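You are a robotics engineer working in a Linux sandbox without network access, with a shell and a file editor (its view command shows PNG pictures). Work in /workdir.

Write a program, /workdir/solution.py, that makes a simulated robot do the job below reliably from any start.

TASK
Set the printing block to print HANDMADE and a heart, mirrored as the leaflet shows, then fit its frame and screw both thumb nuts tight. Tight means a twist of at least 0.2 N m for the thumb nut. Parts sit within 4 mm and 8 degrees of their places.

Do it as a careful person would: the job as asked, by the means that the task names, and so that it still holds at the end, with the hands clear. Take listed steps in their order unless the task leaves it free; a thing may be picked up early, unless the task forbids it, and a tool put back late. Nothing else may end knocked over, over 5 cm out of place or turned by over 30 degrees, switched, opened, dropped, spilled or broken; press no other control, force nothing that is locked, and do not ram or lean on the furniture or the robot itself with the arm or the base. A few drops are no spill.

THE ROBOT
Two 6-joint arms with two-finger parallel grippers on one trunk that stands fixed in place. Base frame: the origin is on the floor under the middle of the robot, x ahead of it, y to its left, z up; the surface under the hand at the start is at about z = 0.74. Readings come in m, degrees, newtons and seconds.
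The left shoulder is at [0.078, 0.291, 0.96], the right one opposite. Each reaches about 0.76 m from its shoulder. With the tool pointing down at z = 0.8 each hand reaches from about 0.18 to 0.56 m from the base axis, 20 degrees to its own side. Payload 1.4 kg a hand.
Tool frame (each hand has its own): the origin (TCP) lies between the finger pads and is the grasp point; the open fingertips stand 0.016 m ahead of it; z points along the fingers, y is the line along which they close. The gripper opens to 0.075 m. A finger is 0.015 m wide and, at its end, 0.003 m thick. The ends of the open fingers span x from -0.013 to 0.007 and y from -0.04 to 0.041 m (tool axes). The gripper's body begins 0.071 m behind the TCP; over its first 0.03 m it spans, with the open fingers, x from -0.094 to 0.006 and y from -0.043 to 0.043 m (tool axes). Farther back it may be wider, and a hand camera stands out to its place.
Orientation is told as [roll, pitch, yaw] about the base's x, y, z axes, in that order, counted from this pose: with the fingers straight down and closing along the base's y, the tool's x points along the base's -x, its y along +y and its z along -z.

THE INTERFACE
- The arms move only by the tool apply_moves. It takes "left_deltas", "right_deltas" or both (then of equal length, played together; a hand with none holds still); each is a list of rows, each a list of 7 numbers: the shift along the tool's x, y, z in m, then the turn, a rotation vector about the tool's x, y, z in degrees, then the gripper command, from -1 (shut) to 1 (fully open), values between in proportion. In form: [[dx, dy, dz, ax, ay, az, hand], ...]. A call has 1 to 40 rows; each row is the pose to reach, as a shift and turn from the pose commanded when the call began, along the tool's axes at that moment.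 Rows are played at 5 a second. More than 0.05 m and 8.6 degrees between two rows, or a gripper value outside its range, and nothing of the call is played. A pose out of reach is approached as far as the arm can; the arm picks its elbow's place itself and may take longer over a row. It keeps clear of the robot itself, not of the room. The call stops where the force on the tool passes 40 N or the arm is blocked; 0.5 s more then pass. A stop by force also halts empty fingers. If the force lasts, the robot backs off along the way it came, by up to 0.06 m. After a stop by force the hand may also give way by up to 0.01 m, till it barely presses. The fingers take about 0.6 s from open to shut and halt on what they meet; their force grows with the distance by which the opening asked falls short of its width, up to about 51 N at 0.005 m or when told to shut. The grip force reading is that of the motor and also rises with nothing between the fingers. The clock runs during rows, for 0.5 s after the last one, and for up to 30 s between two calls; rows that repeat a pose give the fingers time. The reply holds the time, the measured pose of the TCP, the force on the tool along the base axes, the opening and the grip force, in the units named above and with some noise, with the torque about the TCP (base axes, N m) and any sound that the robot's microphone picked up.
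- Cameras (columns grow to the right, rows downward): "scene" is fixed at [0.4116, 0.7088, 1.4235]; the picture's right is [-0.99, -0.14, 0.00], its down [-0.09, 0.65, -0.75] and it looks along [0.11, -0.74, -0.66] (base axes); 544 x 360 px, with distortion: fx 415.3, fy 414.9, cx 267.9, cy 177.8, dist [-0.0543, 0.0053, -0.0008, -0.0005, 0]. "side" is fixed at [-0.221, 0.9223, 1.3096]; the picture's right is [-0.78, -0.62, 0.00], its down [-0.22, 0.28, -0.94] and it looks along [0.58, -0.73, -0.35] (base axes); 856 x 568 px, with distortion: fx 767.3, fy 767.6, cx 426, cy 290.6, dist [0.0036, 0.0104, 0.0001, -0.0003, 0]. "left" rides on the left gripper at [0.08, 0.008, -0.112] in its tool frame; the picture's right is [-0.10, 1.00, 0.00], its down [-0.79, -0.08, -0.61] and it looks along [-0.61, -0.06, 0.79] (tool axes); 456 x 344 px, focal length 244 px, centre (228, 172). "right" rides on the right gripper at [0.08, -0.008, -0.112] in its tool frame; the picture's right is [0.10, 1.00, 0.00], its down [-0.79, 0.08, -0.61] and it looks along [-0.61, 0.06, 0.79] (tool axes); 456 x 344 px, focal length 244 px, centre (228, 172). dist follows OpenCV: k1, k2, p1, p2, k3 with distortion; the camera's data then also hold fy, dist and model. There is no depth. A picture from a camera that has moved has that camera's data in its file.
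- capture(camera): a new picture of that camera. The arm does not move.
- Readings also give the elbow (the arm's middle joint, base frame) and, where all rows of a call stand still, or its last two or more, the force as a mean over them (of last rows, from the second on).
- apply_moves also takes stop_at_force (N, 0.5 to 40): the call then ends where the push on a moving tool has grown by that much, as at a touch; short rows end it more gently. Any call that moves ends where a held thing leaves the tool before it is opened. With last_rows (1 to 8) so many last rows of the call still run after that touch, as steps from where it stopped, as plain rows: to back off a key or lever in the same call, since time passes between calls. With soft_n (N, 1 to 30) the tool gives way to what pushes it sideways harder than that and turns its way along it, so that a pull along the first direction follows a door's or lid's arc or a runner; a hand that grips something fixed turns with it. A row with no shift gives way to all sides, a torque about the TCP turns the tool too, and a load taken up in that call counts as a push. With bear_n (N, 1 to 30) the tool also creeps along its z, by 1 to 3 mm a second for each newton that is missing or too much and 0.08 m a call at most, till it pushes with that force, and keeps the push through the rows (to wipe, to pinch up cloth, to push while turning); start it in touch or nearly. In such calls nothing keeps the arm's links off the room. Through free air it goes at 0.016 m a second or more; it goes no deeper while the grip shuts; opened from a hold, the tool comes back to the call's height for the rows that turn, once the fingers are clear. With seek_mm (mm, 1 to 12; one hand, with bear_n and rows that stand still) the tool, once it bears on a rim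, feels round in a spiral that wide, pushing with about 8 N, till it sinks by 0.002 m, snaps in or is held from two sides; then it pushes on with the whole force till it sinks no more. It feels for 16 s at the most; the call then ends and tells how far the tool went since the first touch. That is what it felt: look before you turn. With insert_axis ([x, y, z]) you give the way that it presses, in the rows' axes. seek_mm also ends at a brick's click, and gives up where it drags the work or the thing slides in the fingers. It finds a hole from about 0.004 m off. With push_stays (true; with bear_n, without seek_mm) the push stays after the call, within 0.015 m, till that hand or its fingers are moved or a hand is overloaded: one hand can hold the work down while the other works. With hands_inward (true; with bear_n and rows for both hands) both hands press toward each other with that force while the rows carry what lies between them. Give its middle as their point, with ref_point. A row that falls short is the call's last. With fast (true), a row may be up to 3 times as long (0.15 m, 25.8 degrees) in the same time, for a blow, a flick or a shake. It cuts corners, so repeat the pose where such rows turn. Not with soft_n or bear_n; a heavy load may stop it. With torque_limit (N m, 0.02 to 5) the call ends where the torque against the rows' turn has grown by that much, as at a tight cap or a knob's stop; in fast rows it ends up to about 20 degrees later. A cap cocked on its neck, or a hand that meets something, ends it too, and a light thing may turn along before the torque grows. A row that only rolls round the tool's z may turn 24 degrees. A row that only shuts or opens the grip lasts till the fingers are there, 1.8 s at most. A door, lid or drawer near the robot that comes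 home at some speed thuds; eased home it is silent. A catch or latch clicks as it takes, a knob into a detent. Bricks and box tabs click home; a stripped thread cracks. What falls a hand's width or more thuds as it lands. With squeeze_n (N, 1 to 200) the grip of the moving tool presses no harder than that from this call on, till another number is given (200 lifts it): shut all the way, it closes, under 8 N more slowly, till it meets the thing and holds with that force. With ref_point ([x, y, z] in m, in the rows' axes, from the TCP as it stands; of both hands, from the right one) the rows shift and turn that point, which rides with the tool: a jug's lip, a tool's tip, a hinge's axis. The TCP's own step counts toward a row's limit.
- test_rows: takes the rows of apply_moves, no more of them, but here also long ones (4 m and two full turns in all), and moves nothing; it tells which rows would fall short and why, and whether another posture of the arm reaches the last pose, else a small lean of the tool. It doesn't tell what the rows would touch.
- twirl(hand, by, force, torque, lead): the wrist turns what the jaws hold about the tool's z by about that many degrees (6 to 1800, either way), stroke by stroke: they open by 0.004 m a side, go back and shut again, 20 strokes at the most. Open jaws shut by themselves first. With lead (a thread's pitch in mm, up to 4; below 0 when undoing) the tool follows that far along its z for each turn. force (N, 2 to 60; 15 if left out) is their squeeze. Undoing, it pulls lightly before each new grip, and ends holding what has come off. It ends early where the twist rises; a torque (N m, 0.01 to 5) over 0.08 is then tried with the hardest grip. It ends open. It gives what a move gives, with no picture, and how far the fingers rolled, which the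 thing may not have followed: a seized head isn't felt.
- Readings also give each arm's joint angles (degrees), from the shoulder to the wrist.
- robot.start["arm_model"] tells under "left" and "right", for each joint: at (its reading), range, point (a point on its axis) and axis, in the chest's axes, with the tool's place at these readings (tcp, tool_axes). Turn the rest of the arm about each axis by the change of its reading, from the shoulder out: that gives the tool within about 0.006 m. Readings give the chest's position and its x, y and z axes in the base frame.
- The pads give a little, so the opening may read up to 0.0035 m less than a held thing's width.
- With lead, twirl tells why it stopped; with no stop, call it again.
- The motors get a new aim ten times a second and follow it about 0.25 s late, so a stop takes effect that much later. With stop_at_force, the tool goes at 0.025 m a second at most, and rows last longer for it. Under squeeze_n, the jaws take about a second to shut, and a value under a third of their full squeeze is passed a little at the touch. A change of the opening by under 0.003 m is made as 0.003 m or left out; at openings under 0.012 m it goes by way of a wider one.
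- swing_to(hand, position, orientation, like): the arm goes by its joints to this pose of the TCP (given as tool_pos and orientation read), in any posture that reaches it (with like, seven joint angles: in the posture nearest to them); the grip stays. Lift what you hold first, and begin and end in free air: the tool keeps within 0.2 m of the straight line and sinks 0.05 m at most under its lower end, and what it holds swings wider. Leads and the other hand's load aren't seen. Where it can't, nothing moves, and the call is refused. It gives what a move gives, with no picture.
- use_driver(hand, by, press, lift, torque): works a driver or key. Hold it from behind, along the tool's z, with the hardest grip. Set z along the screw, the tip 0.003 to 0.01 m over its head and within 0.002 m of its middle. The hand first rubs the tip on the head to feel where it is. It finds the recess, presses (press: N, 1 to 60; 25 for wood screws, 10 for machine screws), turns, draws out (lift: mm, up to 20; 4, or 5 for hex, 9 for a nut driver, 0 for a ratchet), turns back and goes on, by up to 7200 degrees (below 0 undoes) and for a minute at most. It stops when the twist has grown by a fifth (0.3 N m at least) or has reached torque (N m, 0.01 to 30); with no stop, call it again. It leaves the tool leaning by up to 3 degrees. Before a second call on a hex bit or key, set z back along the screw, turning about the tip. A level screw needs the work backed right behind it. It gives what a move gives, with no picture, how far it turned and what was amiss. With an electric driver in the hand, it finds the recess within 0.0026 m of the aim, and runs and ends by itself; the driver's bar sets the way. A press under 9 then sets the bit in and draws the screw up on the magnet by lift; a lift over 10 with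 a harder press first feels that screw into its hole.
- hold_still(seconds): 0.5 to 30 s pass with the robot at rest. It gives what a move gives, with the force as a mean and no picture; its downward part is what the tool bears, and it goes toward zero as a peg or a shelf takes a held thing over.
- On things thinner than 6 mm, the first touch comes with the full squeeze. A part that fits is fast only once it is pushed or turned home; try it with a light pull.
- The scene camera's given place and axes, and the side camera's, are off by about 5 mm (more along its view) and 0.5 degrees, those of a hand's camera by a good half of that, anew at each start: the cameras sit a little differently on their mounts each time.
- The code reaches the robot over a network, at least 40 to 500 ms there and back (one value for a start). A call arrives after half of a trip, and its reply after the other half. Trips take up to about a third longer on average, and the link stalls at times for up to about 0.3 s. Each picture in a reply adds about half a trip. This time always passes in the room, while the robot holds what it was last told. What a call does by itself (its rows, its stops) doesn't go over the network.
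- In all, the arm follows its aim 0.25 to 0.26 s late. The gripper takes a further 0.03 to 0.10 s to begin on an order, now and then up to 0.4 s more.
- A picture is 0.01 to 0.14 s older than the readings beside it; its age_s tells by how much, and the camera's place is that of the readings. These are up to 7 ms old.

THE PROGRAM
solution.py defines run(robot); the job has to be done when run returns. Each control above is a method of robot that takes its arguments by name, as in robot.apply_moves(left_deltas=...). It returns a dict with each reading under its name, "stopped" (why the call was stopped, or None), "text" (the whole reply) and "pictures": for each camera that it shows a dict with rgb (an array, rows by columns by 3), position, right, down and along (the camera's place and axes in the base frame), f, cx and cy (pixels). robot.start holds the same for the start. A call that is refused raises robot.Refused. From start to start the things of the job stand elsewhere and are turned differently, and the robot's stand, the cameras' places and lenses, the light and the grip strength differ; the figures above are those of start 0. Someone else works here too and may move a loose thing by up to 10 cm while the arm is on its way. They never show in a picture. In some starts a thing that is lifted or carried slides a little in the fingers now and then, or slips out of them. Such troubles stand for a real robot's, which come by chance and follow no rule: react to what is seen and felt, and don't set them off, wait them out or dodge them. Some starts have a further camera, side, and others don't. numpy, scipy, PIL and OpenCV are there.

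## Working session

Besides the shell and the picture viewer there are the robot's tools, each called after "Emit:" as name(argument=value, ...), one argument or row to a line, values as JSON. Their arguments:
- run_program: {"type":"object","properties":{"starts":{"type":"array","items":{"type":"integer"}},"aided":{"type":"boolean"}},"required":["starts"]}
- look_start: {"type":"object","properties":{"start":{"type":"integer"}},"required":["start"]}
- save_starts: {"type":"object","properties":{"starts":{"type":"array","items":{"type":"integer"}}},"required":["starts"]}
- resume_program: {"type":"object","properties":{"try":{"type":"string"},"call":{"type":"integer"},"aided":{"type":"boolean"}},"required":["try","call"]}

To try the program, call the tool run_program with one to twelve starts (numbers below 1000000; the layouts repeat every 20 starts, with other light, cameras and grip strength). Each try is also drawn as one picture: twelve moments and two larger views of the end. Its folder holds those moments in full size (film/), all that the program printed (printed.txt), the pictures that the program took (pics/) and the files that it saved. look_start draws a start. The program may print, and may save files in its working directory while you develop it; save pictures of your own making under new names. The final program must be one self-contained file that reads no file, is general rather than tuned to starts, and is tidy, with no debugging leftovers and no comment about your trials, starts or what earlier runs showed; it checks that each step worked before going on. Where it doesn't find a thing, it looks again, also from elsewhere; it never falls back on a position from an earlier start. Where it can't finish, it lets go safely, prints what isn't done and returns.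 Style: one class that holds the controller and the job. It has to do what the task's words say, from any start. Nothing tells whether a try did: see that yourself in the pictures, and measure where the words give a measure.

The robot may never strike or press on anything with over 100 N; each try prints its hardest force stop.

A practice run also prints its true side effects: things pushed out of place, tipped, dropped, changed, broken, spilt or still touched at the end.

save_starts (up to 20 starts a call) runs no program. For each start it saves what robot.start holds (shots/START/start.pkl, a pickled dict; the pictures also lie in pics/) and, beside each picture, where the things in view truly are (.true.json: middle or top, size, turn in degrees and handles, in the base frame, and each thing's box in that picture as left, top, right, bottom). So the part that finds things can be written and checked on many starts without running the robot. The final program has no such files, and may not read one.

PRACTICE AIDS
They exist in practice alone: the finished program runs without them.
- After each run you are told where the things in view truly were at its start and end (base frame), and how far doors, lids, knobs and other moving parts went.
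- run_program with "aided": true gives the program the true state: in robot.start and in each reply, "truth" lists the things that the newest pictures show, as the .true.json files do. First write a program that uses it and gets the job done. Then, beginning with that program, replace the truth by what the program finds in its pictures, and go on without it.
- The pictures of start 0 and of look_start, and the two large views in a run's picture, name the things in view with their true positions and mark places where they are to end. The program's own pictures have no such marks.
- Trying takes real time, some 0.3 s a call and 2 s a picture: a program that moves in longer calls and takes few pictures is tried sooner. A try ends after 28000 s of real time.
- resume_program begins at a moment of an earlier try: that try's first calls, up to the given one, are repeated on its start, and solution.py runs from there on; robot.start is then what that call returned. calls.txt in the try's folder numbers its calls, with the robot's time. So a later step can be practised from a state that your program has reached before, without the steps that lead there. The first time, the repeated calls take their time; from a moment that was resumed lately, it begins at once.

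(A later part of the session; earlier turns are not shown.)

```bash
cd /workdir && cat src/p0_head.py src/p3_search.py src/p4_arms.py
```

```text
"""Sets the printing block: nine type blocks, the locking frame and two thumb nuts.

An edge model of the kit is fitted to every picture, so each grip and each insertion is aimed
from what is seen, and the arms' own errors are learned on the way. Poses are 4x4 matrices.
The world frame is the base frame raised to the top of the project board.
"""
from collections import Counter
from functools import lru_cache, partial
from itertools import combinations, product

import cv2
import numpy as np
from scipy.linalg import block_diag
from scipy.ndimage import gaussian_filter1d
from scipy.spatial import ConvexHull
from scipy.spatial.transform import Rotation

MM = 0.001
DEG = np.pi / 180
GAMMA = 2.2
class Search:
    # ------------------------------------------------------------------ finding things by their colours

    def colour_scores(self, view, bodies):
        """For each pixel and material, how well they agree (-1 to 1); 0 where a hand is in the way."""
        if view.scores is None:
            looks = self.features(cv2.GaussianBlur(view.rgb, (0, 0), 0.7))
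            material = self.render(view, [b for b in bodies if b.kind in ("board", "hand")], 4)[2]
            sample = looks[2::4, 2::4][material == BOARD]
            if len(sample) > 200:
                view.carrier.green = np.median(sample[sample[:, 1] <= np.median(sample[:, 1])], axis=0)
            looks -= view.carrier.green
            distance = np.stack([np.sum(np.square((looks - look) / LOOK_WIDTHS), -1) for look in LOOKS.astype(np.float32)], -1)
            scores = np.exp(-0.25 * (distance - distance.min(-1, keepdims=True)))
            view.scores = np.stack([scores[..., [k] + ALSO_SHOWS.get(k, [])].max(-1) for k in range(len(LOOKS))], -1) * 2 - 1
            view.free = cv2.resize((material != FINGER).astype(np.uint8), tuple(view.size), interpolation=cv2.INTER_NEAREST)
            view.scores *= view.free[..., None]
        return view.scores

    def render(self, view, bodies, step):
        """The model's picture at every so many pixels."""
        columns, rows = (np.arange(step // 2, size, step, dtype=float) for size in view.size)
        return self.cast(view, bodies, grid(columns, rows).reshape(len(rows), len(columns), 2))

    def align_roughly(self, view, bodies, span):
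        """Turns the camera by up to this angle so that the model's colours cover the picture's."""
        width, height = view.size
        pixels = grid(np.arange(-40.0, width + 40, 5), np.arange(-40.0, height, 5))
        material = self.cast(view, [b for b in bodies if b.kind != "hand" and not self.rides_on(b, view.carrier)], pixels)[2]
        scores = self.colour_scores(view, bodies)
        scores = ((scores - scores[view.free > 0].mean(0)) * view.free[..., None]).astype(np.float32)
        rays, best, step = self.rays(view, pixels), np.zeros(3), span / 3
        steps = grid(*[np.arange(-3, 4)] * 3)
        for blur in (4, 2, 1):
            soft = np.pad(cv2.GaussianBlur(scores, (0, 0), blur), ((1, 1), (1, 1), (0, 0)))
            tries = best + steps * step
            spots = self.project(view, rays @ Rotation.from_rotvec(tries).as_matrix()).round().astype(int) + 1
            total = soft[spots[..., 1].clip(0, height + 1), spots[..., 0].clip(0, width + 1), material].sum(1)
            best, step = tries[np.argmax(total)], step / 3
        view.carrier.pose = view.carrier.pose @ view.mount @ turn(*best) @ inverse(view.mount)

    def ground_point(self, view, pixel, height):
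        """Where the ray through this pixel meets the level plane at this height."""
        camera = view.carrier.pose @ view.mount
        ray = self.rays(view, np.asarray(pixel, float)) @ camera[:3, :3].T
        return camera[:3, 3] + ray * ((height - camera[2, 3]) / np.minimum(ray[..., 2:], -1e-3))

    def coverage(self, view, bodies, body):
        """How well the colours agree where the model shows this body (-1 to 1), and what share of it shows."""
        outline = self.project(view, apply(self.in_camera(view, body), body.shape.corners))
        low, high = outline.min(0), outline.max(0)
        pixels = grid(*np.linspace(low, high, 30).T)
        pixels = pixels[self.cast(view, [body], pixels)[0] == 0]
        inside = pixels[np.all((pixels >= 0) & (pixels <= view.size - 1), axis=1)]
        index, _, material, _ = self.cast(view, [body] + [b for b in bodies if b is not body], inside)
        columns, rows = inside[index == 0].round().astype(int).T
        if not len(rows):
            return 0.0, 0.0
        return self.colour_scores(view, bodies)[rows, columns, material[index == 0]].mean(), len(rows) / len(pixels)

    def stray_blobs(self, view, bodies, kind):
        """Pixel middles of the patches in this kind's colour that no known body accounts for, largest first."""
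        material, shape = MAIN_MATERIAL[kind], SHAPES[kind]
        mask = self.colour_scores(view, bodies)[..., material] > 0.8
        shown = self.render(view, bodies, 2)[2]
        known = np.isin(shown, (BOARD, CRADLE, TABLE) if kind != "frame" else (BOARD, CRADLE), invert=True)
        mask &= cv2.resize(cv2.dilate(known.astype(np.uint8), np.ones((3, 3))), tuple(view.size), interpolation=cv2.INTER_NEAREST) == 0
        count, _, stats, middles = cv2.connectedComponentsWithStats(cv2.morphologyEx(mask.astype(np.uint8), cv2.MORPH_CLOSE, np.ones((3, 3))))
        points = self.ground_point(view, middles, shape.middle[2])
        area = stats[:, 4] * (apply(inverse(view.carrier.pose @ view.mount), points)[:, 2] / view.f / shape.radius) ** 2
        on_board = apply(inverse(self.board.pose), points)
        keep = (np.abs(on_board[:, 1]) < 0.45) & (on_board[:, 0] > -0.28) & (on_board[:, 0] < 0.16) & (area > 0.08) & (stats[:, 4] > 8)
        return [middles[k] for k in np.argsort(-area) if k and keep[k]]

    def match(self, view, bodies, kind, poses, reach):
        """Slides each pose over the picture by up to reach pixels. Returns the best pose and its merit (up to 1)."""
        trial = self.make_body(kind, poses[0])
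        middle = apply(self.in_camera(view, trial), trial.shape.middle)
        radius = view.f * trial.shape.radius * np.linalg.norm(middle) / middle[2] ** 2
        step = max(1.0, radius / 40)
        half, slide = int(radius / step) + 4, int(np.ceil(reach / step))
        centre, line = self.project(view, middle), np.arange(-half - slide, half + slide + 1) * step
        window = (centre + grid(line, line).reshape(len(line), len(line), 2)).astype(np.float32)
        scores = self.colour_scores(view, bodies)
        materials = {part.material for part in trial.shape.parts}
        patches = {k: cv2.remap(np.ascontiguousarray(scores[..., k], np.float32), window, None, cv2.INTER_LINEAR) for k in materials}
        index, _, material, depth = self.cast(view, [b for b in bodies if b.kind not in ("board", "cradle")], window)
        rim = np.where(index < 0, -np.maximum(patches[MAIN_MATERIAL[kind]], 0), 0).astype(np.float32)
        for patch in patches.values():
            patch[index >= 0] = np.where(depth < middle[2], 0, -0.3)[index >= 0]
        best = (-np.inf, poses[0], None, 1)
        for trial.pose in poses:
            index, _, material, _ = self.cast(view, [trial], window[slide:-slide, slide:-slide])
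            inside = (index == 0).astype(np.float32)
            total = cv2.matchTemplate(rim, cv2.dilate(inside, np.ones((7, 7))) - inside, cv2.TM_CCORR)
            for k in materials:
                total += cv2.matchTemplate(patches[k], (material == k).astype(np.float32), cv2.TM_CCORR)
            _, peak, _, spot = cv2.minMaxLoc(total)
            if peak > best[0]:
                best = (peak, trial.pose, (np.array(spot) - slide) * step, inside.sum())
        peak, pose, slid, area = best
        height = apply(pose, trial.shape.middle)[2]
        return shift(*(self.ground_point(view, centre + slid, height) - self.ground_point(view, centre, height))) @ pose, peak / max(area, 1)

    @staticmethod
    def resting_pose(kind, rest, yaw, point, height):
        """The pose of a thing that lies that way up, with its middle over this point."""
        shape, pose = SHAPES[kind], turn(0, 0, yaw) @ rest
        pose[:2, 3] = point[:2] - apply(pose, shape.middle)[:2]
        pose[2, 3] = height - apply(pose, shape.corners)[:, 2].min()
        return pose

    def locate(self, view, bodies, kind, pixel, rests, heights):
        """The pose in which a thing of this kind best explains the patch at this pixel, and its merit."""
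        shape, found = SHAPES[kind], []
        for rest, height in product(rests, heights):
            lift = apply(self.resting_pose(kind, rest, 0, np.zeros(2), height), shape.middle)[2]
            point = self.ground_point(view, pixel, lift)
            reach = 0.6 * shape.radius * view.f / np.linalg.norm(point - (view.carrier.pose @ view.mount)[:3, 3])
            step = 20 * DEG if shape.radius < 0.05 else 6 * DEG
            circle_of_turns = np.pi if abs(rest[2, 2]) > 0.9 else 2 * np.pi
            yaws = np.arange(0, circle_of_turns, step) - np.pi / 2 if kind != "nut" or abs(rest[2, 2]) < 0.9 else [0.0]
            for _ in range(2):
                pose, merit = self.match(view, bodies, kind, [self.resting_pose(kind, rest, yaw, point, height) for yaw in yaws], reach)
                point, reach, step = apply(pose, shape.middle), reach / 3, step / 4
                yaws = yaw_of(pose @ inverse(rest)) + step * np.arange(-2, 3)
            found.append((merit, pose))
        merit, pose = max(found, key=lambda pair: pair[0])
        return pose, merit

    def match_letters(self, view, block, letters, reach):
        """How well each letter matches a block's top within reach mm, best first:
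        the merit, the letter, whether it is upside down, and its offset in the block's x and y."""
        pose = self.in_camera(view, block)
        eye = inverse(pose)[:3, 3] - [0, 0, 35 * MM]
        margin = round(2 * reach)
        right, up = grid((np.arange(-margin, 28 + margin) - 13.5) / 2, (15.5 - np.arange(-margin, 32 + margin)) / 2).T
        points = apply(pose, np.c_[up, -right, np.full(len(up), 35.0)] * MM).reshape(32 + 2 * margin, -1, 3)
        pixels, probes = self.project(view, points), points[margin + 1:-margin:7, margin + 1:-margin:6]
        if (eye[2] < 0.45 * np.linalg.norm(eye) or view.f * eye[2] / (eye @ eye) < 0.55 / MM or pixels.min() < 0 or np.any(pixels > view.size - 1)
                or np.any(self.cast(view, self.scene(), self.project(view, probes))[3] < probes[..., 2] - 4 * MM)):
            return []
        ink, merits = -cv2.remap(view.rgb[..., 1].copy(), pixels.astype(np.float32), None, cv2.INTER_CUBIC), []
        for letter in letters:
            for way in (1,) if letter in SAME_UPSIDE_DOWN else (1, -1):
                _, merit, _, spot = cv2.minMaxLoc(cv2.matchTemplate(ink, glyph_image(letter)[::way, ::way].copy(), cv2.TM_CCOEFF_NORMED))
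                merits.append((merit, letter, way < 0, (margin - np.array(spot[::-1])) / 2 * MM))
        return sorted(merits, key=lambda entry: -entry[0])

class Arms:
    # ------------------------------------------------------------------ the arms and their errors

    @staticmethod
    def world_pose(axes, position):
        pose = shift(*(np.asarray(position) - [0, 0, BOARD_HEIGHT]))
        pose[:3, :3] = Rotation.from_matrix(axes).as_matrix()
        return pose

    def camera_pose(self, picture):
        return self.world_pose(np.c_[picture["right"], picture["down"], picture["along"]], picture["position"])

    def tool_pose(self, reply, name):
        axes = Rotation.from_euler("xyz", reply[name + "_orientation"], degrees=True).as_matrix()
        return self.world_pose(axes @ DOWN[:3, :3], reply[name + "_tool_pos"])

    def make_arm(self, name):
        """The arm as a chain of six joints, whose angles are counted from the stretched, upright pose."""
        start = self.robot.start
        model = start["arm_model"][name]
        used = np.any(model["axis"], axis=1)
        chest = np.asarray(start["chest position"])
        points, axes = np.array(model["point"])[used] + chest - [0, 0, BOARD_HEIGHT], np.array(model["axis"])[used]
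        tool = self.world_pose(np.array(model["tool_axes"]).T, np.array(model["tcp"]) + chest)
        wrist = points[5] + axes[5] * ((points[4] - points[5]) @ axes[5])
        radial = np.cross(axes[1], [0, 0, 1])
        radial *= np.sign(radial @ (wrist - points[0]))
        across = np.cross([0, 0, 1], radial)
        signs = np.sign(np.sum(axes * [[0, 0, 1], across, across, across, radial, -tool[:3, 2]], axis=1))
        axes = axes * signs[:, None]
        flat = (points - points[0]) @ (1j * radial + [0, 0, 1])
        drop = ((wrist - points[0]) @ (1j * radial + [0, 0, 1]) - flat[3]) / np.exp(1j * np.arctan2(-axes[4, 2], axes[4] @ radial))
        arm = Record(name=name, side=1 if name == "left" else -1, held=None, calibrated=False, parked=False)
        arm.links = np.array([points[0], [flat[1].imag, 0, flat[1].real], [0, 0, abs(flat[2] - flat[1])],
                              [0, 0, abs(flat[3] - flat[2])], [drop.imag, 0, drop.real], [0, 0, 0]])
        arm.flange = DOWN @ shift(*-apply(inverse(tool), wrist))
        ranges = (np.array(model["range"])[used] - np.array(model["at"])[used, None]) * DEG * signs[:, None]
        arm.limits = np.sort(ranges, axis=1) + self.solve(arm, tool)[:, None]
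        arm.limits[2, 0] = max(arm.limits[2, 0], LEAST_BEND)
        read = self.tool_pose(start, name)
        arm.mount = inverse(read) @ self.camera_pose(start["pictures"][name])
        arm.errors, arm.error_covariance = np.zeros(len(ERROR_SPREADS)), np.diag(ERROR_SPREADS ** 2)
        arm.joints = arm.aim = arm.command = arm.seen_at = self.solve(arm, read)
        arm.drag, arm.opening, arm.grip = np.zeros(6), start[name + "_opening"], FULL_OPENING
        arm.park = hand_pose((280, 400 * arm.side, 160), 0, 0)
        arm.hand = self.make_body("hand", read, shape=hand_shape(round(arm.opening / MM)))
        return arm

    @staticmethod
    def forward(arm, joints):
        """The tool's pose for these joint angles, and each joint's axis and place."""
        pose, axes, points = np.broadcast_to(np.eye(4), joints.shape[:-1] + (4, 4)), [], []
        for link, axis, angle in zip(arm.links, (2, 1, 1, 1, 0, 2), np.moveaxis(joints, -1, 0)):
            step, a, b = np.array(np.broadcast_to(shift(*link), pose.shape)), (axis + 1) % 3, (axis + 2) % 3
            step[..., a, a] = step[..., b, b] = np.cos(angle)
            step[..., a, b], step[..., b, a] = -np.sin(angle), np.sin(angle)
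            pose = pose @ step
            axes.append(pose[..., :3, axis])
            points.append(pose[..., :3, 3])
        return pose @ arm.flange, np.stack(axes, -2), np.stack(points, -2)

    @staticmethod
    def solve(arm, poses):
        """The joint angles for these tool poses; the elbow's bend comes out negative beyond the arm's reach."""
        poses = poses @ inverse(arm.flange)
        wrist, up, ahead = poses[..., :3, 3] - arm.links[0], poses[..., :3, 2], poses[..., :3, 0]
        azimuth = np.arctan2(wrist[..., 1], wrist[..., 0])
        cos, sin = np.cos(azimuth), np.sin(azimuth)
        pitch = np.arctan2(up[..., 0] * cos + up[..., 1] * sin, up[..., 2])
        tilt = np.arcsin(np.clip(up[..., 0] * sin - up[..., 1] * cos, -1, 1))
        hinge = np.stack([cos * np.cos(pitch), sin * np.cos(pitch), -np.sin(pitch)], -1)
        roll = np.arctan2(np.sum(np.cross(hinge, ahead) * up, -1), np.sum(hinge * ahead, -1))
        flat = arm.links @ [1j, 0, 1]
        span = wrist[..., 2] + 1j * np.hypot(wrist[..., 0], wrist[..., 1]) - flat[1] - flat[4] * np.exp(1j * pitch)
        upper, fore = flat[2].real, flat[3].real
        cosine = (np.abs(span) ** 2 - upper ** 2 - fore ** 2) / (2 * upper * fore)
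        bend = np.arccos(np.clip(cosine, -1, 1)) - np.maximum(cosine - 1, 0)
        shoulder = np.angle(span / (upper + fore * np.exp(1j * bend)))
        return np.stack([azimuth, shoulder, bend, pitch - shoulder - bend, tilt, roll], -1)

    @staticmethod
    def room(arm, joints):
        """How far these joint angles stay from the nearest limit."""
        return np.minimum(joints - arm.limits[:, 0], arm.limits[:, 1] - joints).min(-1)

    def joint_errors(self, arm, joints):
        """By how much the joints truly differ from their readings, and the weight's torque that bends them."""
        pose, axes, points = self.forward(arm, joints)
        levers = (pose @ HAND_WEIGHT_AT)[..., None, :3] - points
        torques = np.sum(axes * np.cross(levers, [0, 0, -10.0]), -1)
        return arm.errors[OFFSETS] + arm.errors[FLEX] * torques, torques

    def end_errors(self, arm, joints):
        """The error at the arm's base, and at its tool; what was last seen of the latter fades with the distance."""
        nearness = np.exp(-np.linalg.norm((joints - arm.seen_at) / FADING, axis=-1).min())
        return moved(np.eye(4), arm.errors[BASE]), moved(np.eye(4), arm.errors[MOUNT] + nearness * arm.errors[PLAY]), nearness

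    def true_pose(self, arm, joints):
        base, tool, _ = self.end_errors(arm, joints)
        return base @ self.forward(arm, joints + self.joint_errors(arm, joints)[0])[0] @ tool

    def joints_for(self, arm, poses):
        """The joint readings at which the tool truly has these poses."""
        joints = arm.aim
        for _ in range(2):
            base, tool, _ = self.end_errors(arm, joints)
            joints = self.solve(arm, inverse(base) @ poses @ inverse(tool))
            joints = joints - self.joint_errors(arm, joints)[0]
        return joints

    def predict_hand(self, arm):
        """Sets the hand's pose and covariance from the readings. Returns how the pose shifts with the errors."""
        keep = np.ones(len(arm.errors))
        keep[PLAY] = self.end_errors(arm, arm.joints)[2]
        arm.errors, arm.seen_at = arm.errors * keep, arm.joints
        keep[PLAY] *= 0.8
        arm.error_covariance = arm.error_covariance * np.outer(keep, keep) + np.diag((1 - keep ** 2 + 1e-4) * ERROR_SPREADS ** 2)
        pose = arm.hand.pose = self.true_pose(arm, arm.joints)
        offsets, torques = self.joint_errors(arm, arm.joints)
        _, axes, points = self.forward(arm, arm.joints + offsets)
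        by_joint = np.c_[np.cross(axes, pose[:3, 3] - points), axes].T
        by_base, by_tool = np.eye(6), block_diag(pose[:3, :3], pose[:3, :3])
        by_base[:3, 3:] = np.cross(np.eye(3), pose[:3, 3]).T
        slopes = np.c_[by_joint, by_joint * torques, by_base, by_tool, by_tool]
        arm.hand.covariance = slopes @ arm.error_covariance @ slopes.T
        return slopes

    @staticmethod
    def learn_errors(arm, slopes, step, before, after):
        """Updates the arm's errors from the step by which a picture moved the hand's pose."""
        gain = arm.error_covariance @ slopes.T @ np.linalg.inv(before)
        arm.errors = arm.errors + gain @ step
        arm.error_covariance = arm.error_covariance - gain @ (before - after) @ gain.T

    # ------------------------------------------------------------------ moving

    def take_readings(self, reply):
        self.reply = reply
        for arm in self.arms:
            arm.joints = self.solve(arm, self.tool_pose(reply, arm.name)) - BACKLASH * arm.drag
            arm.opening = reply[arm.name + "_opening"]
            arm.hand.pose, arm.hand.shape = self.true_pose(arm, arm.joints), hand_shape(max(0, round(arm.opening / MM)))

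    def send(self, arm, steps, **options):
        """One call of rows. Raises Trouble if it is cut short or the held part is gone."""
        rows = [[*map(float, step[:3]), *map(float, step[3:] / DEG), float(2 * arm.grip / FULL_OPENING - 1)] for step in steps]
        self.take_readings(self.robot.apply_moves(**{arm.name + "_deltas": rows}, **options))
        if self.reply["stopped"]:
            arm.command = arm.aim = arm.joints
        if arm.held and arm.opening < arm.held.width - 5 * MM:
            self.lose(self.detach(arm))
            raise Trouble(f"the {arm.name} hand lost its part")
        if self.reply["stopped"] and "torque_limit" not in options:
            raise Trouble(f"the {arm.name} arm stopped: {self.reply['stopped']}")

    def play(self, arm, path, free=True, **options):
        """Plays a list of joint angles, leading each joint by its friction and backlash.
        In free air, the miss at the end corrects later moves."""
        path = list(path) + [path[-1]]
        for first in range(0, len(path), 40):
            origin, commands = self.forward(arm, arm.command)[0], []
            for joints in path[first:first + 40]:
                arm.drag = np.clip(arm.drag + (joints - arm.aim) / (0.05 * DEG), -1, 1)
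                arm.aim, arm.command = joints, joints + (FRICTION + BACKLASH) * arm.drag
                commands.append(arm.command)
            self.send(arm, [step_to(np.eye(4), inverse(origin) @ pose) for pose in self.forward(arm, np.array(commands))[0]], **options)
            if self.reply["stopped"]:
                break
        if free:
            arm.command = arm.command + 0.5 * (arm.joints - arm.aim)

    def glide(self, arm, *goals, pace=20 * MM, free=True, **options):
        """Moves straight through these true poses."""
        path, start = [], self.true_pose(arm, arm.aim)
        for goal in goals:
            step = step_to(start, goal)
            count = int(1.5 * max(np.linalg.norm(step[:3]) / pace, np.linalg.norm(step[3:]) / (250 * DEG * pace))) + 1
            path += [self.joints_for(arm, moved(start, share * step)) for share in eased(count)]
            start = goal
        if self.room(arm, np.array(path)).min() < -4 * DEG:
            raise Trouble("a pose is out of reach")
        self.play(arm, path, free, **options)

    def settle(self, arm, goal, tolerance=1.3 * MM):
        """Glides to a pose in free air, and again while the readings say that it was missed."""
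        for _ in range(4):
            self.glide(arm, goal, pace=12 * MM)
            if np.linalg.norm(step_to(arm.hand.pose, goal)[:3]) < tolerance:
                return

    def rise(self, arm, height):
        """Lifts the hand straight up, or by the shoulder where that is out of reach."""
        goal = raised(self.true_pose(arm, arm.aim), height)
        if self.room(arm, self.joints_for(arm, goal)) > DEG:
            return self.glide(arm, goal, pace=12 * MM)
        return self.play(arm, [arm.aim - [0, share * height / 0.5, 0, 0, 0, 0] for share in eased(int(height / (8 * MM)) + 2)])

    def set_opening(self, arm, opening, squeeze=200):
        arm.grip = min(opening, FULL_OPENING)
        self.send(arm, np.zeros((2, 6)), squeeze_n=squeeze)
```

```bash
cd /workdir && cat src/p5_look.py src/p6_plan.py
```

```text
class Look:
    # ------------------------------------------------------------------ looking

    def scene(self):
        return [body for body in self.bodies if not any(link.lost for link in self.chain(body))] + [arm.hand for arm in self.arms]

    def of_kind(self, kind, lost=False):
        return [body for body in self.bodies if body.kind == kind and body.lost == lost]

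    def in_view(self, view, body):
        local = apply(self.in_camera(view, body), body.shape.corners)
        pixels = self.project(view, local[local[:, 2] > 0.02])
        return len(pixels) > 0 and np.all(pixels.max(0) > 0) and np.all(pixels.min(0) < view.size)

    def capture(self, name):
        return self.robot.capture(camera=name)["pictures"][name]

    def look(self, arm, search=False):
        """Takes a picture with this hand's camera and brings the hand, its errors and all things in view up to date."""
        picture = self.capture(arm.name)
        slopes = self.predict_hand(arm)
        view = self.make_view(picture, arm.hand, arm.mount)
        if not arm.calibrated and arm.opening > FULL_OPENING - MM:
            self.calibrate_mount(arm, view)
        predicted, before = arm.hand.pose, arm.hand.covariance
        if self.register(view, 0.6) or self.register_anew(view):
            self.learn_errors(arm, slopes, step_to(predicted, arm.hand.pose), before, arm.hand.covariance)
            self.check_bodies(view)
            for kind in RESTS:
                if self.of_kind(kind, lost=True) or search and kind in ("block", "nut"):
                    self.add_strays(view, kind)
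            self.read_letters(view)
        return view

    def calibrate_mount(self, arm, view):
        """Finds where the camera truly sits, from the outline of the open fingers."""
        fingers = self.make_body("fingers", np.eye(4), spread(3, 3, 3, 0, 0, 0), arm.hand, hand_shape(round(FULL_OPENING / MM), True))
        edges, _ = self.fit(view, [fingers], [fingers], (10, 6, 4, 3, 2))
        if edges.good.sum() > 0.4 * len(fingers.shape.pieces):
            arm.mount = view.mount = inverse(fingers.pose) @ arm.mount
            arm.calibrated = True

    def in_doubt(self, view):
        """Whether the camera's pose is too unsure for a narrow search."""
        sway = np.sqrt(np.diag(view.carrier.covariance))
        return view.f * (sway[3:].max() + sway[:3].max() / np.linalg.norm(self.in_camera(view, self.board)[:3, 3])) > 5

    def register(self, view, share):
        """Fits the camera and the things in view, with a wide search if the narrow one fails.
        Returns whether this share of the edges agrees, from about where the camera should be."""
        bodies = [body for body in self.scene() if body.kind == "hand" or self.in_view(view, body)]
        free = [view.carrier] + [body for body in bodies if body.kind != "hand" and body.covariance is not None]
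        saved, in_doubt = [(body.pose, body.covariance) for body in free], self.in_doubt(view)
        for wide in (True,) if in_doubt else (False, True):
            for body, (pose, covariance) in zip(free, saved):
                body.pose, body.covariance = pose, covariance + self.unrest(body) * (25 if wide else 1)
            if wide and view.carrier.kind == "hand":
                self.align_roughly(view, bodies, 8 * DEG if in_doubt else 3 * DEG)
            view.edges, covariances = self.fit(view, bodies, free, (12, 8, 5, 3, 2) if wide else (5, 3, 2))
            around = np.array([not self.rides_on(body, view.carrier) for body in bodies])[view.edges.owner]
            step = step_to(saved[0][0], view.carrier.pose)
            view.fitted = (view.edges.good[around].sum() >= max(15, share * around.sum())
                           and step @ np.linalg.solve(view.carrier.covariance, step) < 60)
            if view.fitted:
                break
        for body, (pose, covariance), new in zip(free, saved, covariances):
            body.pose, body.covariance = (body.pose, new) if view.fitted else (pose, covariance)
        for body in self.bodies:
            self.grade(body, view.edges, np.array([other is body for other in bodies])[view.edges.owner])
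        return view.fitted

    @staticmethod
    def grade(body, edges, mine):
        """Notes how many edge pieces of a body show and what share of them agrees; no one direction outweighs the others."""
        counts = np.bincount(edges.axis[mine], minlength=3)
        weights = (np.minimum(counts, 6) / np.maximum(counts, 1))[edges.axis[mine]]
        body.shown, body.agreement = len(weights), weights @ edges.good[mine] / max(1, weights.sum())

    def register_anew(self, view):
        """Registers a picture in which the holder or the frame may lie elsewhere than the map has it."""
        for body in self.holder, self.frame:
            if body.parent is None and not body.lost and self.in_view(view, body) and not self.in_doubt(view):
                body.shown, body.agreement = 0, 0.0
                self.follow(view, body)
        return self.register(view, 0.4)

    @staticmethod
    def unrest(body):
        """How much a thing may shift unnoticed between two pictures."""
        if body.kind in ("hand", "camera"):
            return spread(0.2, 0.2, 0.2, 0.05, 0.05, 0.05)
        if body.parent is not None and body.parent.kind == "hand":
            return spread(0.15, 0.05, 0.15, 0.2, 0.4, 0.1)
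        if body.parent is not None and body.kind == "nut":
            return spread(0, 0, 0.6, 0, 0, 0)
        return spread(0.2, 0.2, 0, 0, 0, 0.1 if body.shape.radius > 0.05 else 0.5 * (body.kind == "block"))

    def fit_alone(self, view, body, covariance, radii, others):
        """Fits one body while the camera and the others stay."""
        body.covariance = covariance
        edges, (body.covariance,) = self.fit(view, [body] + others, [body], radii, 1)
        self.grade(body, edges, edges.owner == 0)

    def refit(self, view, body, covariance):
        """Searches within this covariance for the pose in which a body's colours explain the picture best,
        and fits its edges from there."""
        riders = [other for other in self.scene() if other is not body and self.rides_on(other, body)]
        others = [other for other in self.scene() if not self.rides_on(other, body) and (other.kind == "hand" or self.in_view(view, other))]
        outline = self.project(view, apply(self.in_camera(view, body), body.shape.corners))
        low, high = np.clip([outline.min(0) - 20, outline.max(0) + 20], 0, view.size - 1)
        pixels = grid(*[np.arange(int(a), int(b) + 1, max(1, int(np.sqrt(np.prod(high - low)) / 70))) for a, b in zip(low, high)])
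        scores = self.colour_scores(view, self.scene())[pixels[:, 1], pixels[:, 0]]
        _, _, behind, distance = self.cast(view, others, pixels.astype(float))
        scores = scores - scores[np.arange(len(pixels)), behind, None]
        start, centre = body.pose, shift(*body.shape.middle)
        axes = np.linalg.cholesky(covariance).T

        def merit(state):
            body.pose = moved(start @ centre, state @ axes) @ inverse(centre)
            _, _, material, depth = self.cast(view, [body] + riders, pixels.astype(float))
            return scores[depth < distance, material[depth < distance]].sum()

        state = np.zeros(6)
        first = best = merit(state)
        scale = 0.015 * max(first, 0.3 * np.count_nonzero(self.cast(view, [body], pixels.astype(float))[0] == 0))
        ways = [way for way in np.eye(6) if np.linalg.norm(way @ axes * np.repeat([1, body.shape.radius], 3)) > 1.5 * MM]
        ways += [(a + sign * b) * 0.7 for a, b in combinations(ways, 2) for sign in (1, -1)]
        for sizes in (-2, -1, 1, 2), (-1, -0.5, 0.5, 1), (-0.5, -0.25, 0.25, 0.5), (-0.2, 0.2):
            for way in ways:
                for trial in [state + size * way for size in sizes]:
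                    if (value := merit(trial) - scale * trial @ trial) > best:
                        best, state = value, trial
        merit(state * (best > first + 2 * scale))
        self.fit_alone(view, body, covariance, (3, 2, 2), riders + others)

    def check_bodies(self, view):
        """Follows the parts that have slid in the fingers and the things that have shifted on the board."""
        for body in self.scene():
            if any(arm.held is body for arm in self.arms):
                before = dict(vars(body))
                if body.shown and (body.kind == "nut" or body.agreement < 0.7 or body.parent is not view.carrier):
                    self.refit(view, body, SLIDES[body.kind])
                if (body.kind == "block" and body.agreement < before["agreement"] + 0.2
                        or body.kind == "frame" and np.abs(apply(body.pose, STUDS) - apply(before["pose"], STUDS)).max() < 2 * MM):
                    vars(body).update(before)
            elif body.kind in RESTS and body.shown >= 4 and body.agreement < 0.6 and (body.parent is None or body.kind == "nut"):
                self.follow(view, body)

    def follow(self, view, body):
        """Searches for a thing near its place in the map, and marks it as lost if it should show but doesn't."""
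        before = dict(vars(body))
        self.refit(view, body, self.unrest(body) * (25 if body.parent else 900 if body.shape.radius > 0.05 else 400))
        if body.agreement < max(0.55, before["agreement"] + 0.15) or body.shown < max(4, 0.6 * before["shown"]):
            vars(body).update(before)
        if body.agreement < 0.5:
            merit, share = self.coverage(view, self.scene(), body)
            if merit < 0 and share > (0.1 if body.shape.radius > 0.05 else 0.3):
                self.lose(body)

    def lose(self, body):
        """Keeps a thing in the map only as a hint of where to search."""
        body.lost = True

    def find_kit(self):
        """Starts the map with the board, the holder and the frame as the fixed camera shows them."""
        for retries in 2, 1, 0:
            picture = self.robot.start["pictures"]["scene"] if retries == 2 else self.capture("scene")
            self.scene_camera = self.make_body("camera", self.camera_pose(picture), spread(2, 2, 2, 0.2, 0.2, 0.2))
            view = self.make_view(picture, self.scene_camera, np.eye(4))
            self.board, self.bodies = self.make_body("board", shift(0.5, 0, 0)), []
            self.colour_scores(view, [self.board] + self.scene())
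            if all(self.add_large_body(view, kind) for kind in ("board", "holder", "frame")):
                _, self.holder, self.frame = self.bodies
                self.register(view, 0.4)
                self.bodies.append(self.make_body("cradle", shift(0, 0, -CRADLE_TOP) @ self.frame.pose))
                return
            for arm in self.arms:
                self.park(arm)
        raise Trouble("the board, the holder or the frame is not in sight")

    def add_large_body(self, view, kind):
        """Enters the best match for the one thing of this kind. Returns whether there is one."""
        found = [self.locate(view, self.scene(), kind, pixel, UPRIGHT, [CRADLE_TOP if kind == "frame" else 0.0])
                 for pixel in self.stray_blobs(view, self.scene(), kind)[:3]]
        pose, merit = max(found, key=lambda pair: pair[1], default=(None, 0.0))
        if merit > 0.35:
            pose = pose @ turn(0, 0, np.pi * (pose[0, 0] < 0))
            self.bodies.append(self.make_body(kind, pose, spread(20, 40, 0, 0, 0, 3) if kind == "board" else spread(5, 5, 0, 0, 0, 2)))
            self.board = self.bodies[0]
        return merit > 0.35

    def floor_at(self, points):
        """The height of the board, or beside it of the table, under these points."""
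        beside = np.any(np.abs(apply(inverse(self.board.pose), points)[..., :2]) > self.board.shape.corners.max(0)[:2] + 3 * MM, axis=-1)
        return -BOARD_THICKNESS * beside

    def likely_heights(self, view, kind, pixel):
        """The heights on which a thing of this kind may lie that shows at this pixel."""
        heights = [self.floor_at(self.ground_point(view, pixel, SHAPES[kind].middle[2]))]
        x, y, _ = np.abs(apply(inverse(self.holder.pose), self.ground_point(view, pixel, 35 * MM)))
        if kind != "holder" and x < 45 * MM and y < 140 * MM:
            heights += {"block": [SLOT_FLOOR, HOLDER_TOP], "frame": [HOLDER_TOP, STUD_TOP, PAD_TOP], "nut": [FRAME_TOP, STUD_TOP - 3 * MM]}[kind]
        return heights + [CRADLE_TOP] * (kind == "frame")

    def add_strays(self, view, kind):
        """Enters the things of this kind that the picture shows and the map lacks."""
        large = kind in ("holder", "frame")
        for pixel in self.stray_blobs(view, self.scene(), kind)[:12]:
            lost = self.of_kind(kind, lost=True)
            if self.cast(view, [b for b in self.scene() if b.kind == kind], pixel[None])[0][0] >= 0 or large and not lost:
                continue
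            pose, merit = self.locate(view, self.scene(), kind, pixel, RESTS[kind] if lost else UPRIGHT, self.likely_heights(view, kind, pixel))
            if merit < 0.25:
                continue
            body = self.make_body(kind, pose @ turn(0, 0, np.pi * (large and pose[0, 0] < 0)))
            self.fit_alone(view, body, spread(3, 3, 0, 0, 0, 10 * (kind != "nut")), (4, 3, 2), self.scene())
            if lost and body.agreement < 0.5 and kind != "holder":
                self.refit(view, body, spread(4, 4, 8, 3, 8, 3) if large else spread(4, 4, 4, 15, 15, 10))
            merit, share = self.coverage(view, self.scene(), body)
            if merit > 0.3 and share > (0.4 if large else 0.6 if lost else 0.8) and body.agreement > 0.4:
                self.enter(body, lost)

    def enter(self, body, lost):
        """Puts a found thing in the map, as the nearest of the lost ones if there are any."""
        offsets = apply(inverse(self.holder.pose), body.pose[:3, 3]) - STUDS
        if body.kind == "nut" and np.linalg.norm(offsets[:, :2], axis=1).min() < 5 * MM:
            body.pose, body.parent = shift(0, np.sign(offsets[:, 1].mean()) * STUDS[0, 1], max(offsets[0, 2], FRAME_TOP)), self.holder
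        body.covariance = 50 * self.unrest(body) + (0 if body.parent else body.covariance)
        if lost:
            old = min(lost, key=lambda other: np.linalg.norm((self.place_of(other) - self.place_of(body))[:3, 3]))
            vars(old).update(vars(body), letter=old.letter)
        else:
            self.bodies.append(body)

    def read_letters(self, view):
        """Names the loose blocks, and measures by their letters where the blocks in the slot stand."""
        for block in self.of_kind("block"):
            if block.parent is self.holder:
                merit, _, upside_down, offset = (self.match_letters(view, block, [block.letter], 5) or [(None, None, False, None)])[0]
                block.shown, block.agreement = 0 if merit is None else 10, 0.0
                if block.shown and merit > 0.6 and not upside_down and abs(offset[0]) < 2.2 * MM:
                    block.pose, block.agreement = shift(0, offset[1]) @ block.pose, merit
            elif block.shown and block.agreement > 0.4 and block.parent is None:
                merits = self.match_letters(view, block, GLYPHS, 1.5)
                if merits and merits[0][0] > 0.55 and merits[0][0] - merits[1][0] > max(0.08, block.sureness):
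                    (_, block.letter, upside_down, _), block.sureness = merits[0], merits[0][0] - merits[1][0]
                    if upside_down or block.letter in SAME_UPSIDE_DOWN and block.pose[0, 0] < -0.1:
                        block.pose = block.pose @ turn(0, 0, np.pi)

class Plan:
    # ------------------------------------------------------------------ planning

    def gaps(self, poses, points, ignored=None, floor=True):
        """How near these points come, in each of these poses, to the floor and to the things that lie about."""
        world = points @ poses[:, :3, :3].swapaxes(1, 2) + poses[:, None, :3, 3]
        gaps = (world[..., 2] - self.floor_at(world)).min(1) if floor else np.ones(len(poses))
        rows = np.nonzero(world[..., 2] < 0.09)[0]
        world = world[world[..., 2] < 0.09]
        for body in self.scene():
            if body is not ignored and body is not self.board and all(link.kind != "hand" for link in self.chain(body)):
                local = apply(inverse(self.place_of(body)), world)
                near = np.linalg.norm(local - body.shape.middle, axis=1) < body.shape.radius + 0.03
                for part in body.shape.parts if near.any() else ():
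                    np.minimum.at(gaps, rows[near], (local[near] @ part.planes[:, :3].T + part.planes[:, 3]).max(1))
        return gaps

    def hand_gaps(self, poses, other):
        """How near a hand in each of these poses comes to the other hand."""
        points = skin(hand_shape(75))[::3]
        local = np.array([apply(inverse(other.hand.pose) @ pose, points) for pose in poses])
        return np.min([(local @ part.planes[:, :3].T + part.planes[:, 3]).max(2).min(1) for part in other.hand.shape.parts[:3]], axis=0)

    def route(self, arm, goal, height):
        """Joint angles from here to there, with the shoulder holding the tool at this height or more on the way."""
        path = np.vstack([[arm.aim] * 5, np.linspace(arm.aim, goal, 30), [goal] * 5])
        first, last = self.true_pose(arm, path)[[0, -1], 2, 3]
        wanted = np.interp(np.arange(40), [0, 5, 34, 39], [first, max(first, height), max(last, height), last])
        for _ in range(3):
            tool = self.true_pose(arm, path)[:, :3, 3]
            path[:, 1] += (tool[:, 2] - wanted) / np.linalg.norm(tool[:, :2] - arm.links[0, :2], axis=1)
        return path

    def travel(self, arm, pose):
        """Goes to a pose in free air, over whatever is in the way, once the other arm is parked."""
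        for other in self.arms:
            if other is not arm:
                self.park(other)
        self.cross(arm, pose)

    def cross(self, arm, pose):
        goal = self.joints_for(arm, pose)
        if self.room(arm, goal) < -3 * DEG:
            raise Trouble("a pose is out of reach")
        points = skin(hand_shape(round(max(arm.grip, arm.opening) / MM)))
        if arm.held:
            points = np.vstack([points, apply(arm.held.pose, skin(arm.held.shape))])
        for height in np.arange(40, 170, 12) * MM:
            path = self.route(arm, goal, height)
            poses = self.true_pose(arm, path)
            gaps = self.gaps(poses, points)
            if gaps[5:35].min() > 12 * MM:
                break
        steps = np.array([step_to(*pair) for pair in zip(poses, poses[1:])])
        rows = np.r_[0, np.cumsum(np.maximum(np.linalg.norm(steps[:, :3], axis=1) / (28 * MM), np.linalg.norm(steps[:, 3:], axis=1) / (6 * DEG)) + 1e-6)]
        times = eased(int(1.5 * rows[-1]) + 1) * rows[-1]
        arm.parked = False
        self.play(arm, np.column_stack([np.interp(times, rows, angles) for angles in path.T]))

    def park(self, arm):
        if not arm.parked:
            self.cross(arm, arm.park)
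            arm.parked = True

    def strain(self, arm, poses, lift=0.04):
        """What it costs this arm to work at these tool poses and above them; infinite out of reach."""
        room = np.minimum(*(self.room(arm, self.joints_for(arm, raised(poses, height))) for height in (0, lift)))
        return np.where(room > 4 * DEG, 1.5 * np.exp(-room / (8 * DEG)), np.inf)

    def spots(self, body):
        """Free places on the board where a part can be set down and gripped anew."""
        places = [self.board.pose @ shift(x * MM, y * MM) for x, y in product((-128, -100, 21), range(-160, 161, 20))]
        yaws = (0, 180) if body.kind == "frame" else (0, 90, 180, 270)
        poses = np.array([place @ turn(0, 0, yaw * DEG) for place in places for yaw in yaws])
        if body.kind == "frame":
            poses = np.vstack([poses, [raised(cradle.pose, CRADLE_TOP) for cradle in self.of_kind("cradle")]])
        return list(poses[self.gaps(poses, skin(body.shape), body, False) > np.where(poses[:, 2, 3] > 0, -MM, 12 * MM)])

    def nearest_spot(self, arm):
        """The free place at which this arm can most easily set down what it holds."""
        spots = np.array(self.spots(arm.held))
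        tools = spots @ inverse(arm.held.pose)
        costs = self.strain(arm, tools) + [np.linalg.norm(step_to(arm.hand.pose, tool) * [3, 3, 3, 1, 1, 1]) for tool in tools]
        return spots[np.argmin(costs + 3 * (self.gaps(tools, skin(hand_shape(round(arm.opening / MM) + 14)), arm.held) < 0))]

    def plan(self, body, goals, headroom, last_arm, direct):
        """The first move of the cheapest way to bring a part to one of these poses:
        the arm, the grip, and the spot at which to set it down, or None if that move ends at the goal."""
        grips = GRIPS[body.kind]
        for spots in ([], self.spots(body)):
            states = np.array([self.place_of(body)] + spots + [raised(goal, headroom) for goal in goals])
            final = np.arange(len(states)) > len(spots)
            tools = states[:, None] @ np.array([grip.pose for grip in grips])
            slant = np.arccos(np.clip(-tools[..., 2, :3] @ WEDGE, -1, 1))
            costs = np.where(slant < 70 * DEG, 0.5 * slant ** 2 + [grip.cost / 2 for grip in grips], np.inf)[:, None]
            costs = costs + np.where(final[:, None, None], np.array([grip.fitting for grip in grips]).T, 0)
            for number, arm in enumerate(self.arms):
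                costs[final, number] += 0 if last_arm in (arm, None) else np.inf
                usable = np.isfinite(costs[:, number])
                costs[:, number][usable] += self.strain(arm, tools[usable])
            costs += np.linalg.norm(states[:, :3, 3] - states[0, :3, 3], axis=1)[:, None, None] * ~final[:, None, None]
            costs[0] += [0.2 * body.tried.count(grip) + (0 if direct or np.isinf(grip.fitting).all() else np.inf) for grip in grips]
            costs, checked = costs.reshape(len(states), -1), set()
            while moves := self.cheapest_moves(costs, final, 3 if spots else 1):
                fresh = {(state, action) for start, action, end in moves for state in (start, end)} - checked
                if not fresh:
                    _, action, end = moves[0]
                    return self.arms[action // len(grips)], grips[action % len(grips)], None if final[end] else states[end]
                for state, action in fresh:
                    grip = grips[action % len(grips)]
                    points = np.vstack([skin(hand_shape(round((grip.width + 2 * room) / MM))) for room in (0, FINGER_ROOM)])
                    gap = self.gaps(tools[state, action % len(grips)][None], points, body)[0]
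                    costs[state, action] += np.inf if gap < 0.3 * MM else 0.4 * np.exp(-gap / (2 * MM))
                checked |= fresh
        raise Trouble(f"the {body.kind} can't be gripped where it lies")

    @staticmethod
    def cheapest_moves(costs, final, most):
        """The cheapest chain of moves from state 0 to a final one, given what each action costs in each state."""
        values = [np.where(final, 0.0, np.inf)]
        for _ in range(most):
            values.append(np.where(final, 0.0, (1.5 + costs + (costs + values[-1][:, None]).min(0)).min(1)))
        moves, state = [], 0
        while np.isfinite(values.pop()[state]) and not final[state]:
            onward = costs + values[-1][:, None]
            action = np.argmin(costs[state] + onward.min(0))
            moves.append((state, action, np.argmin(onward[:, action])))
            state = moves[-1][2]
        return moves
```

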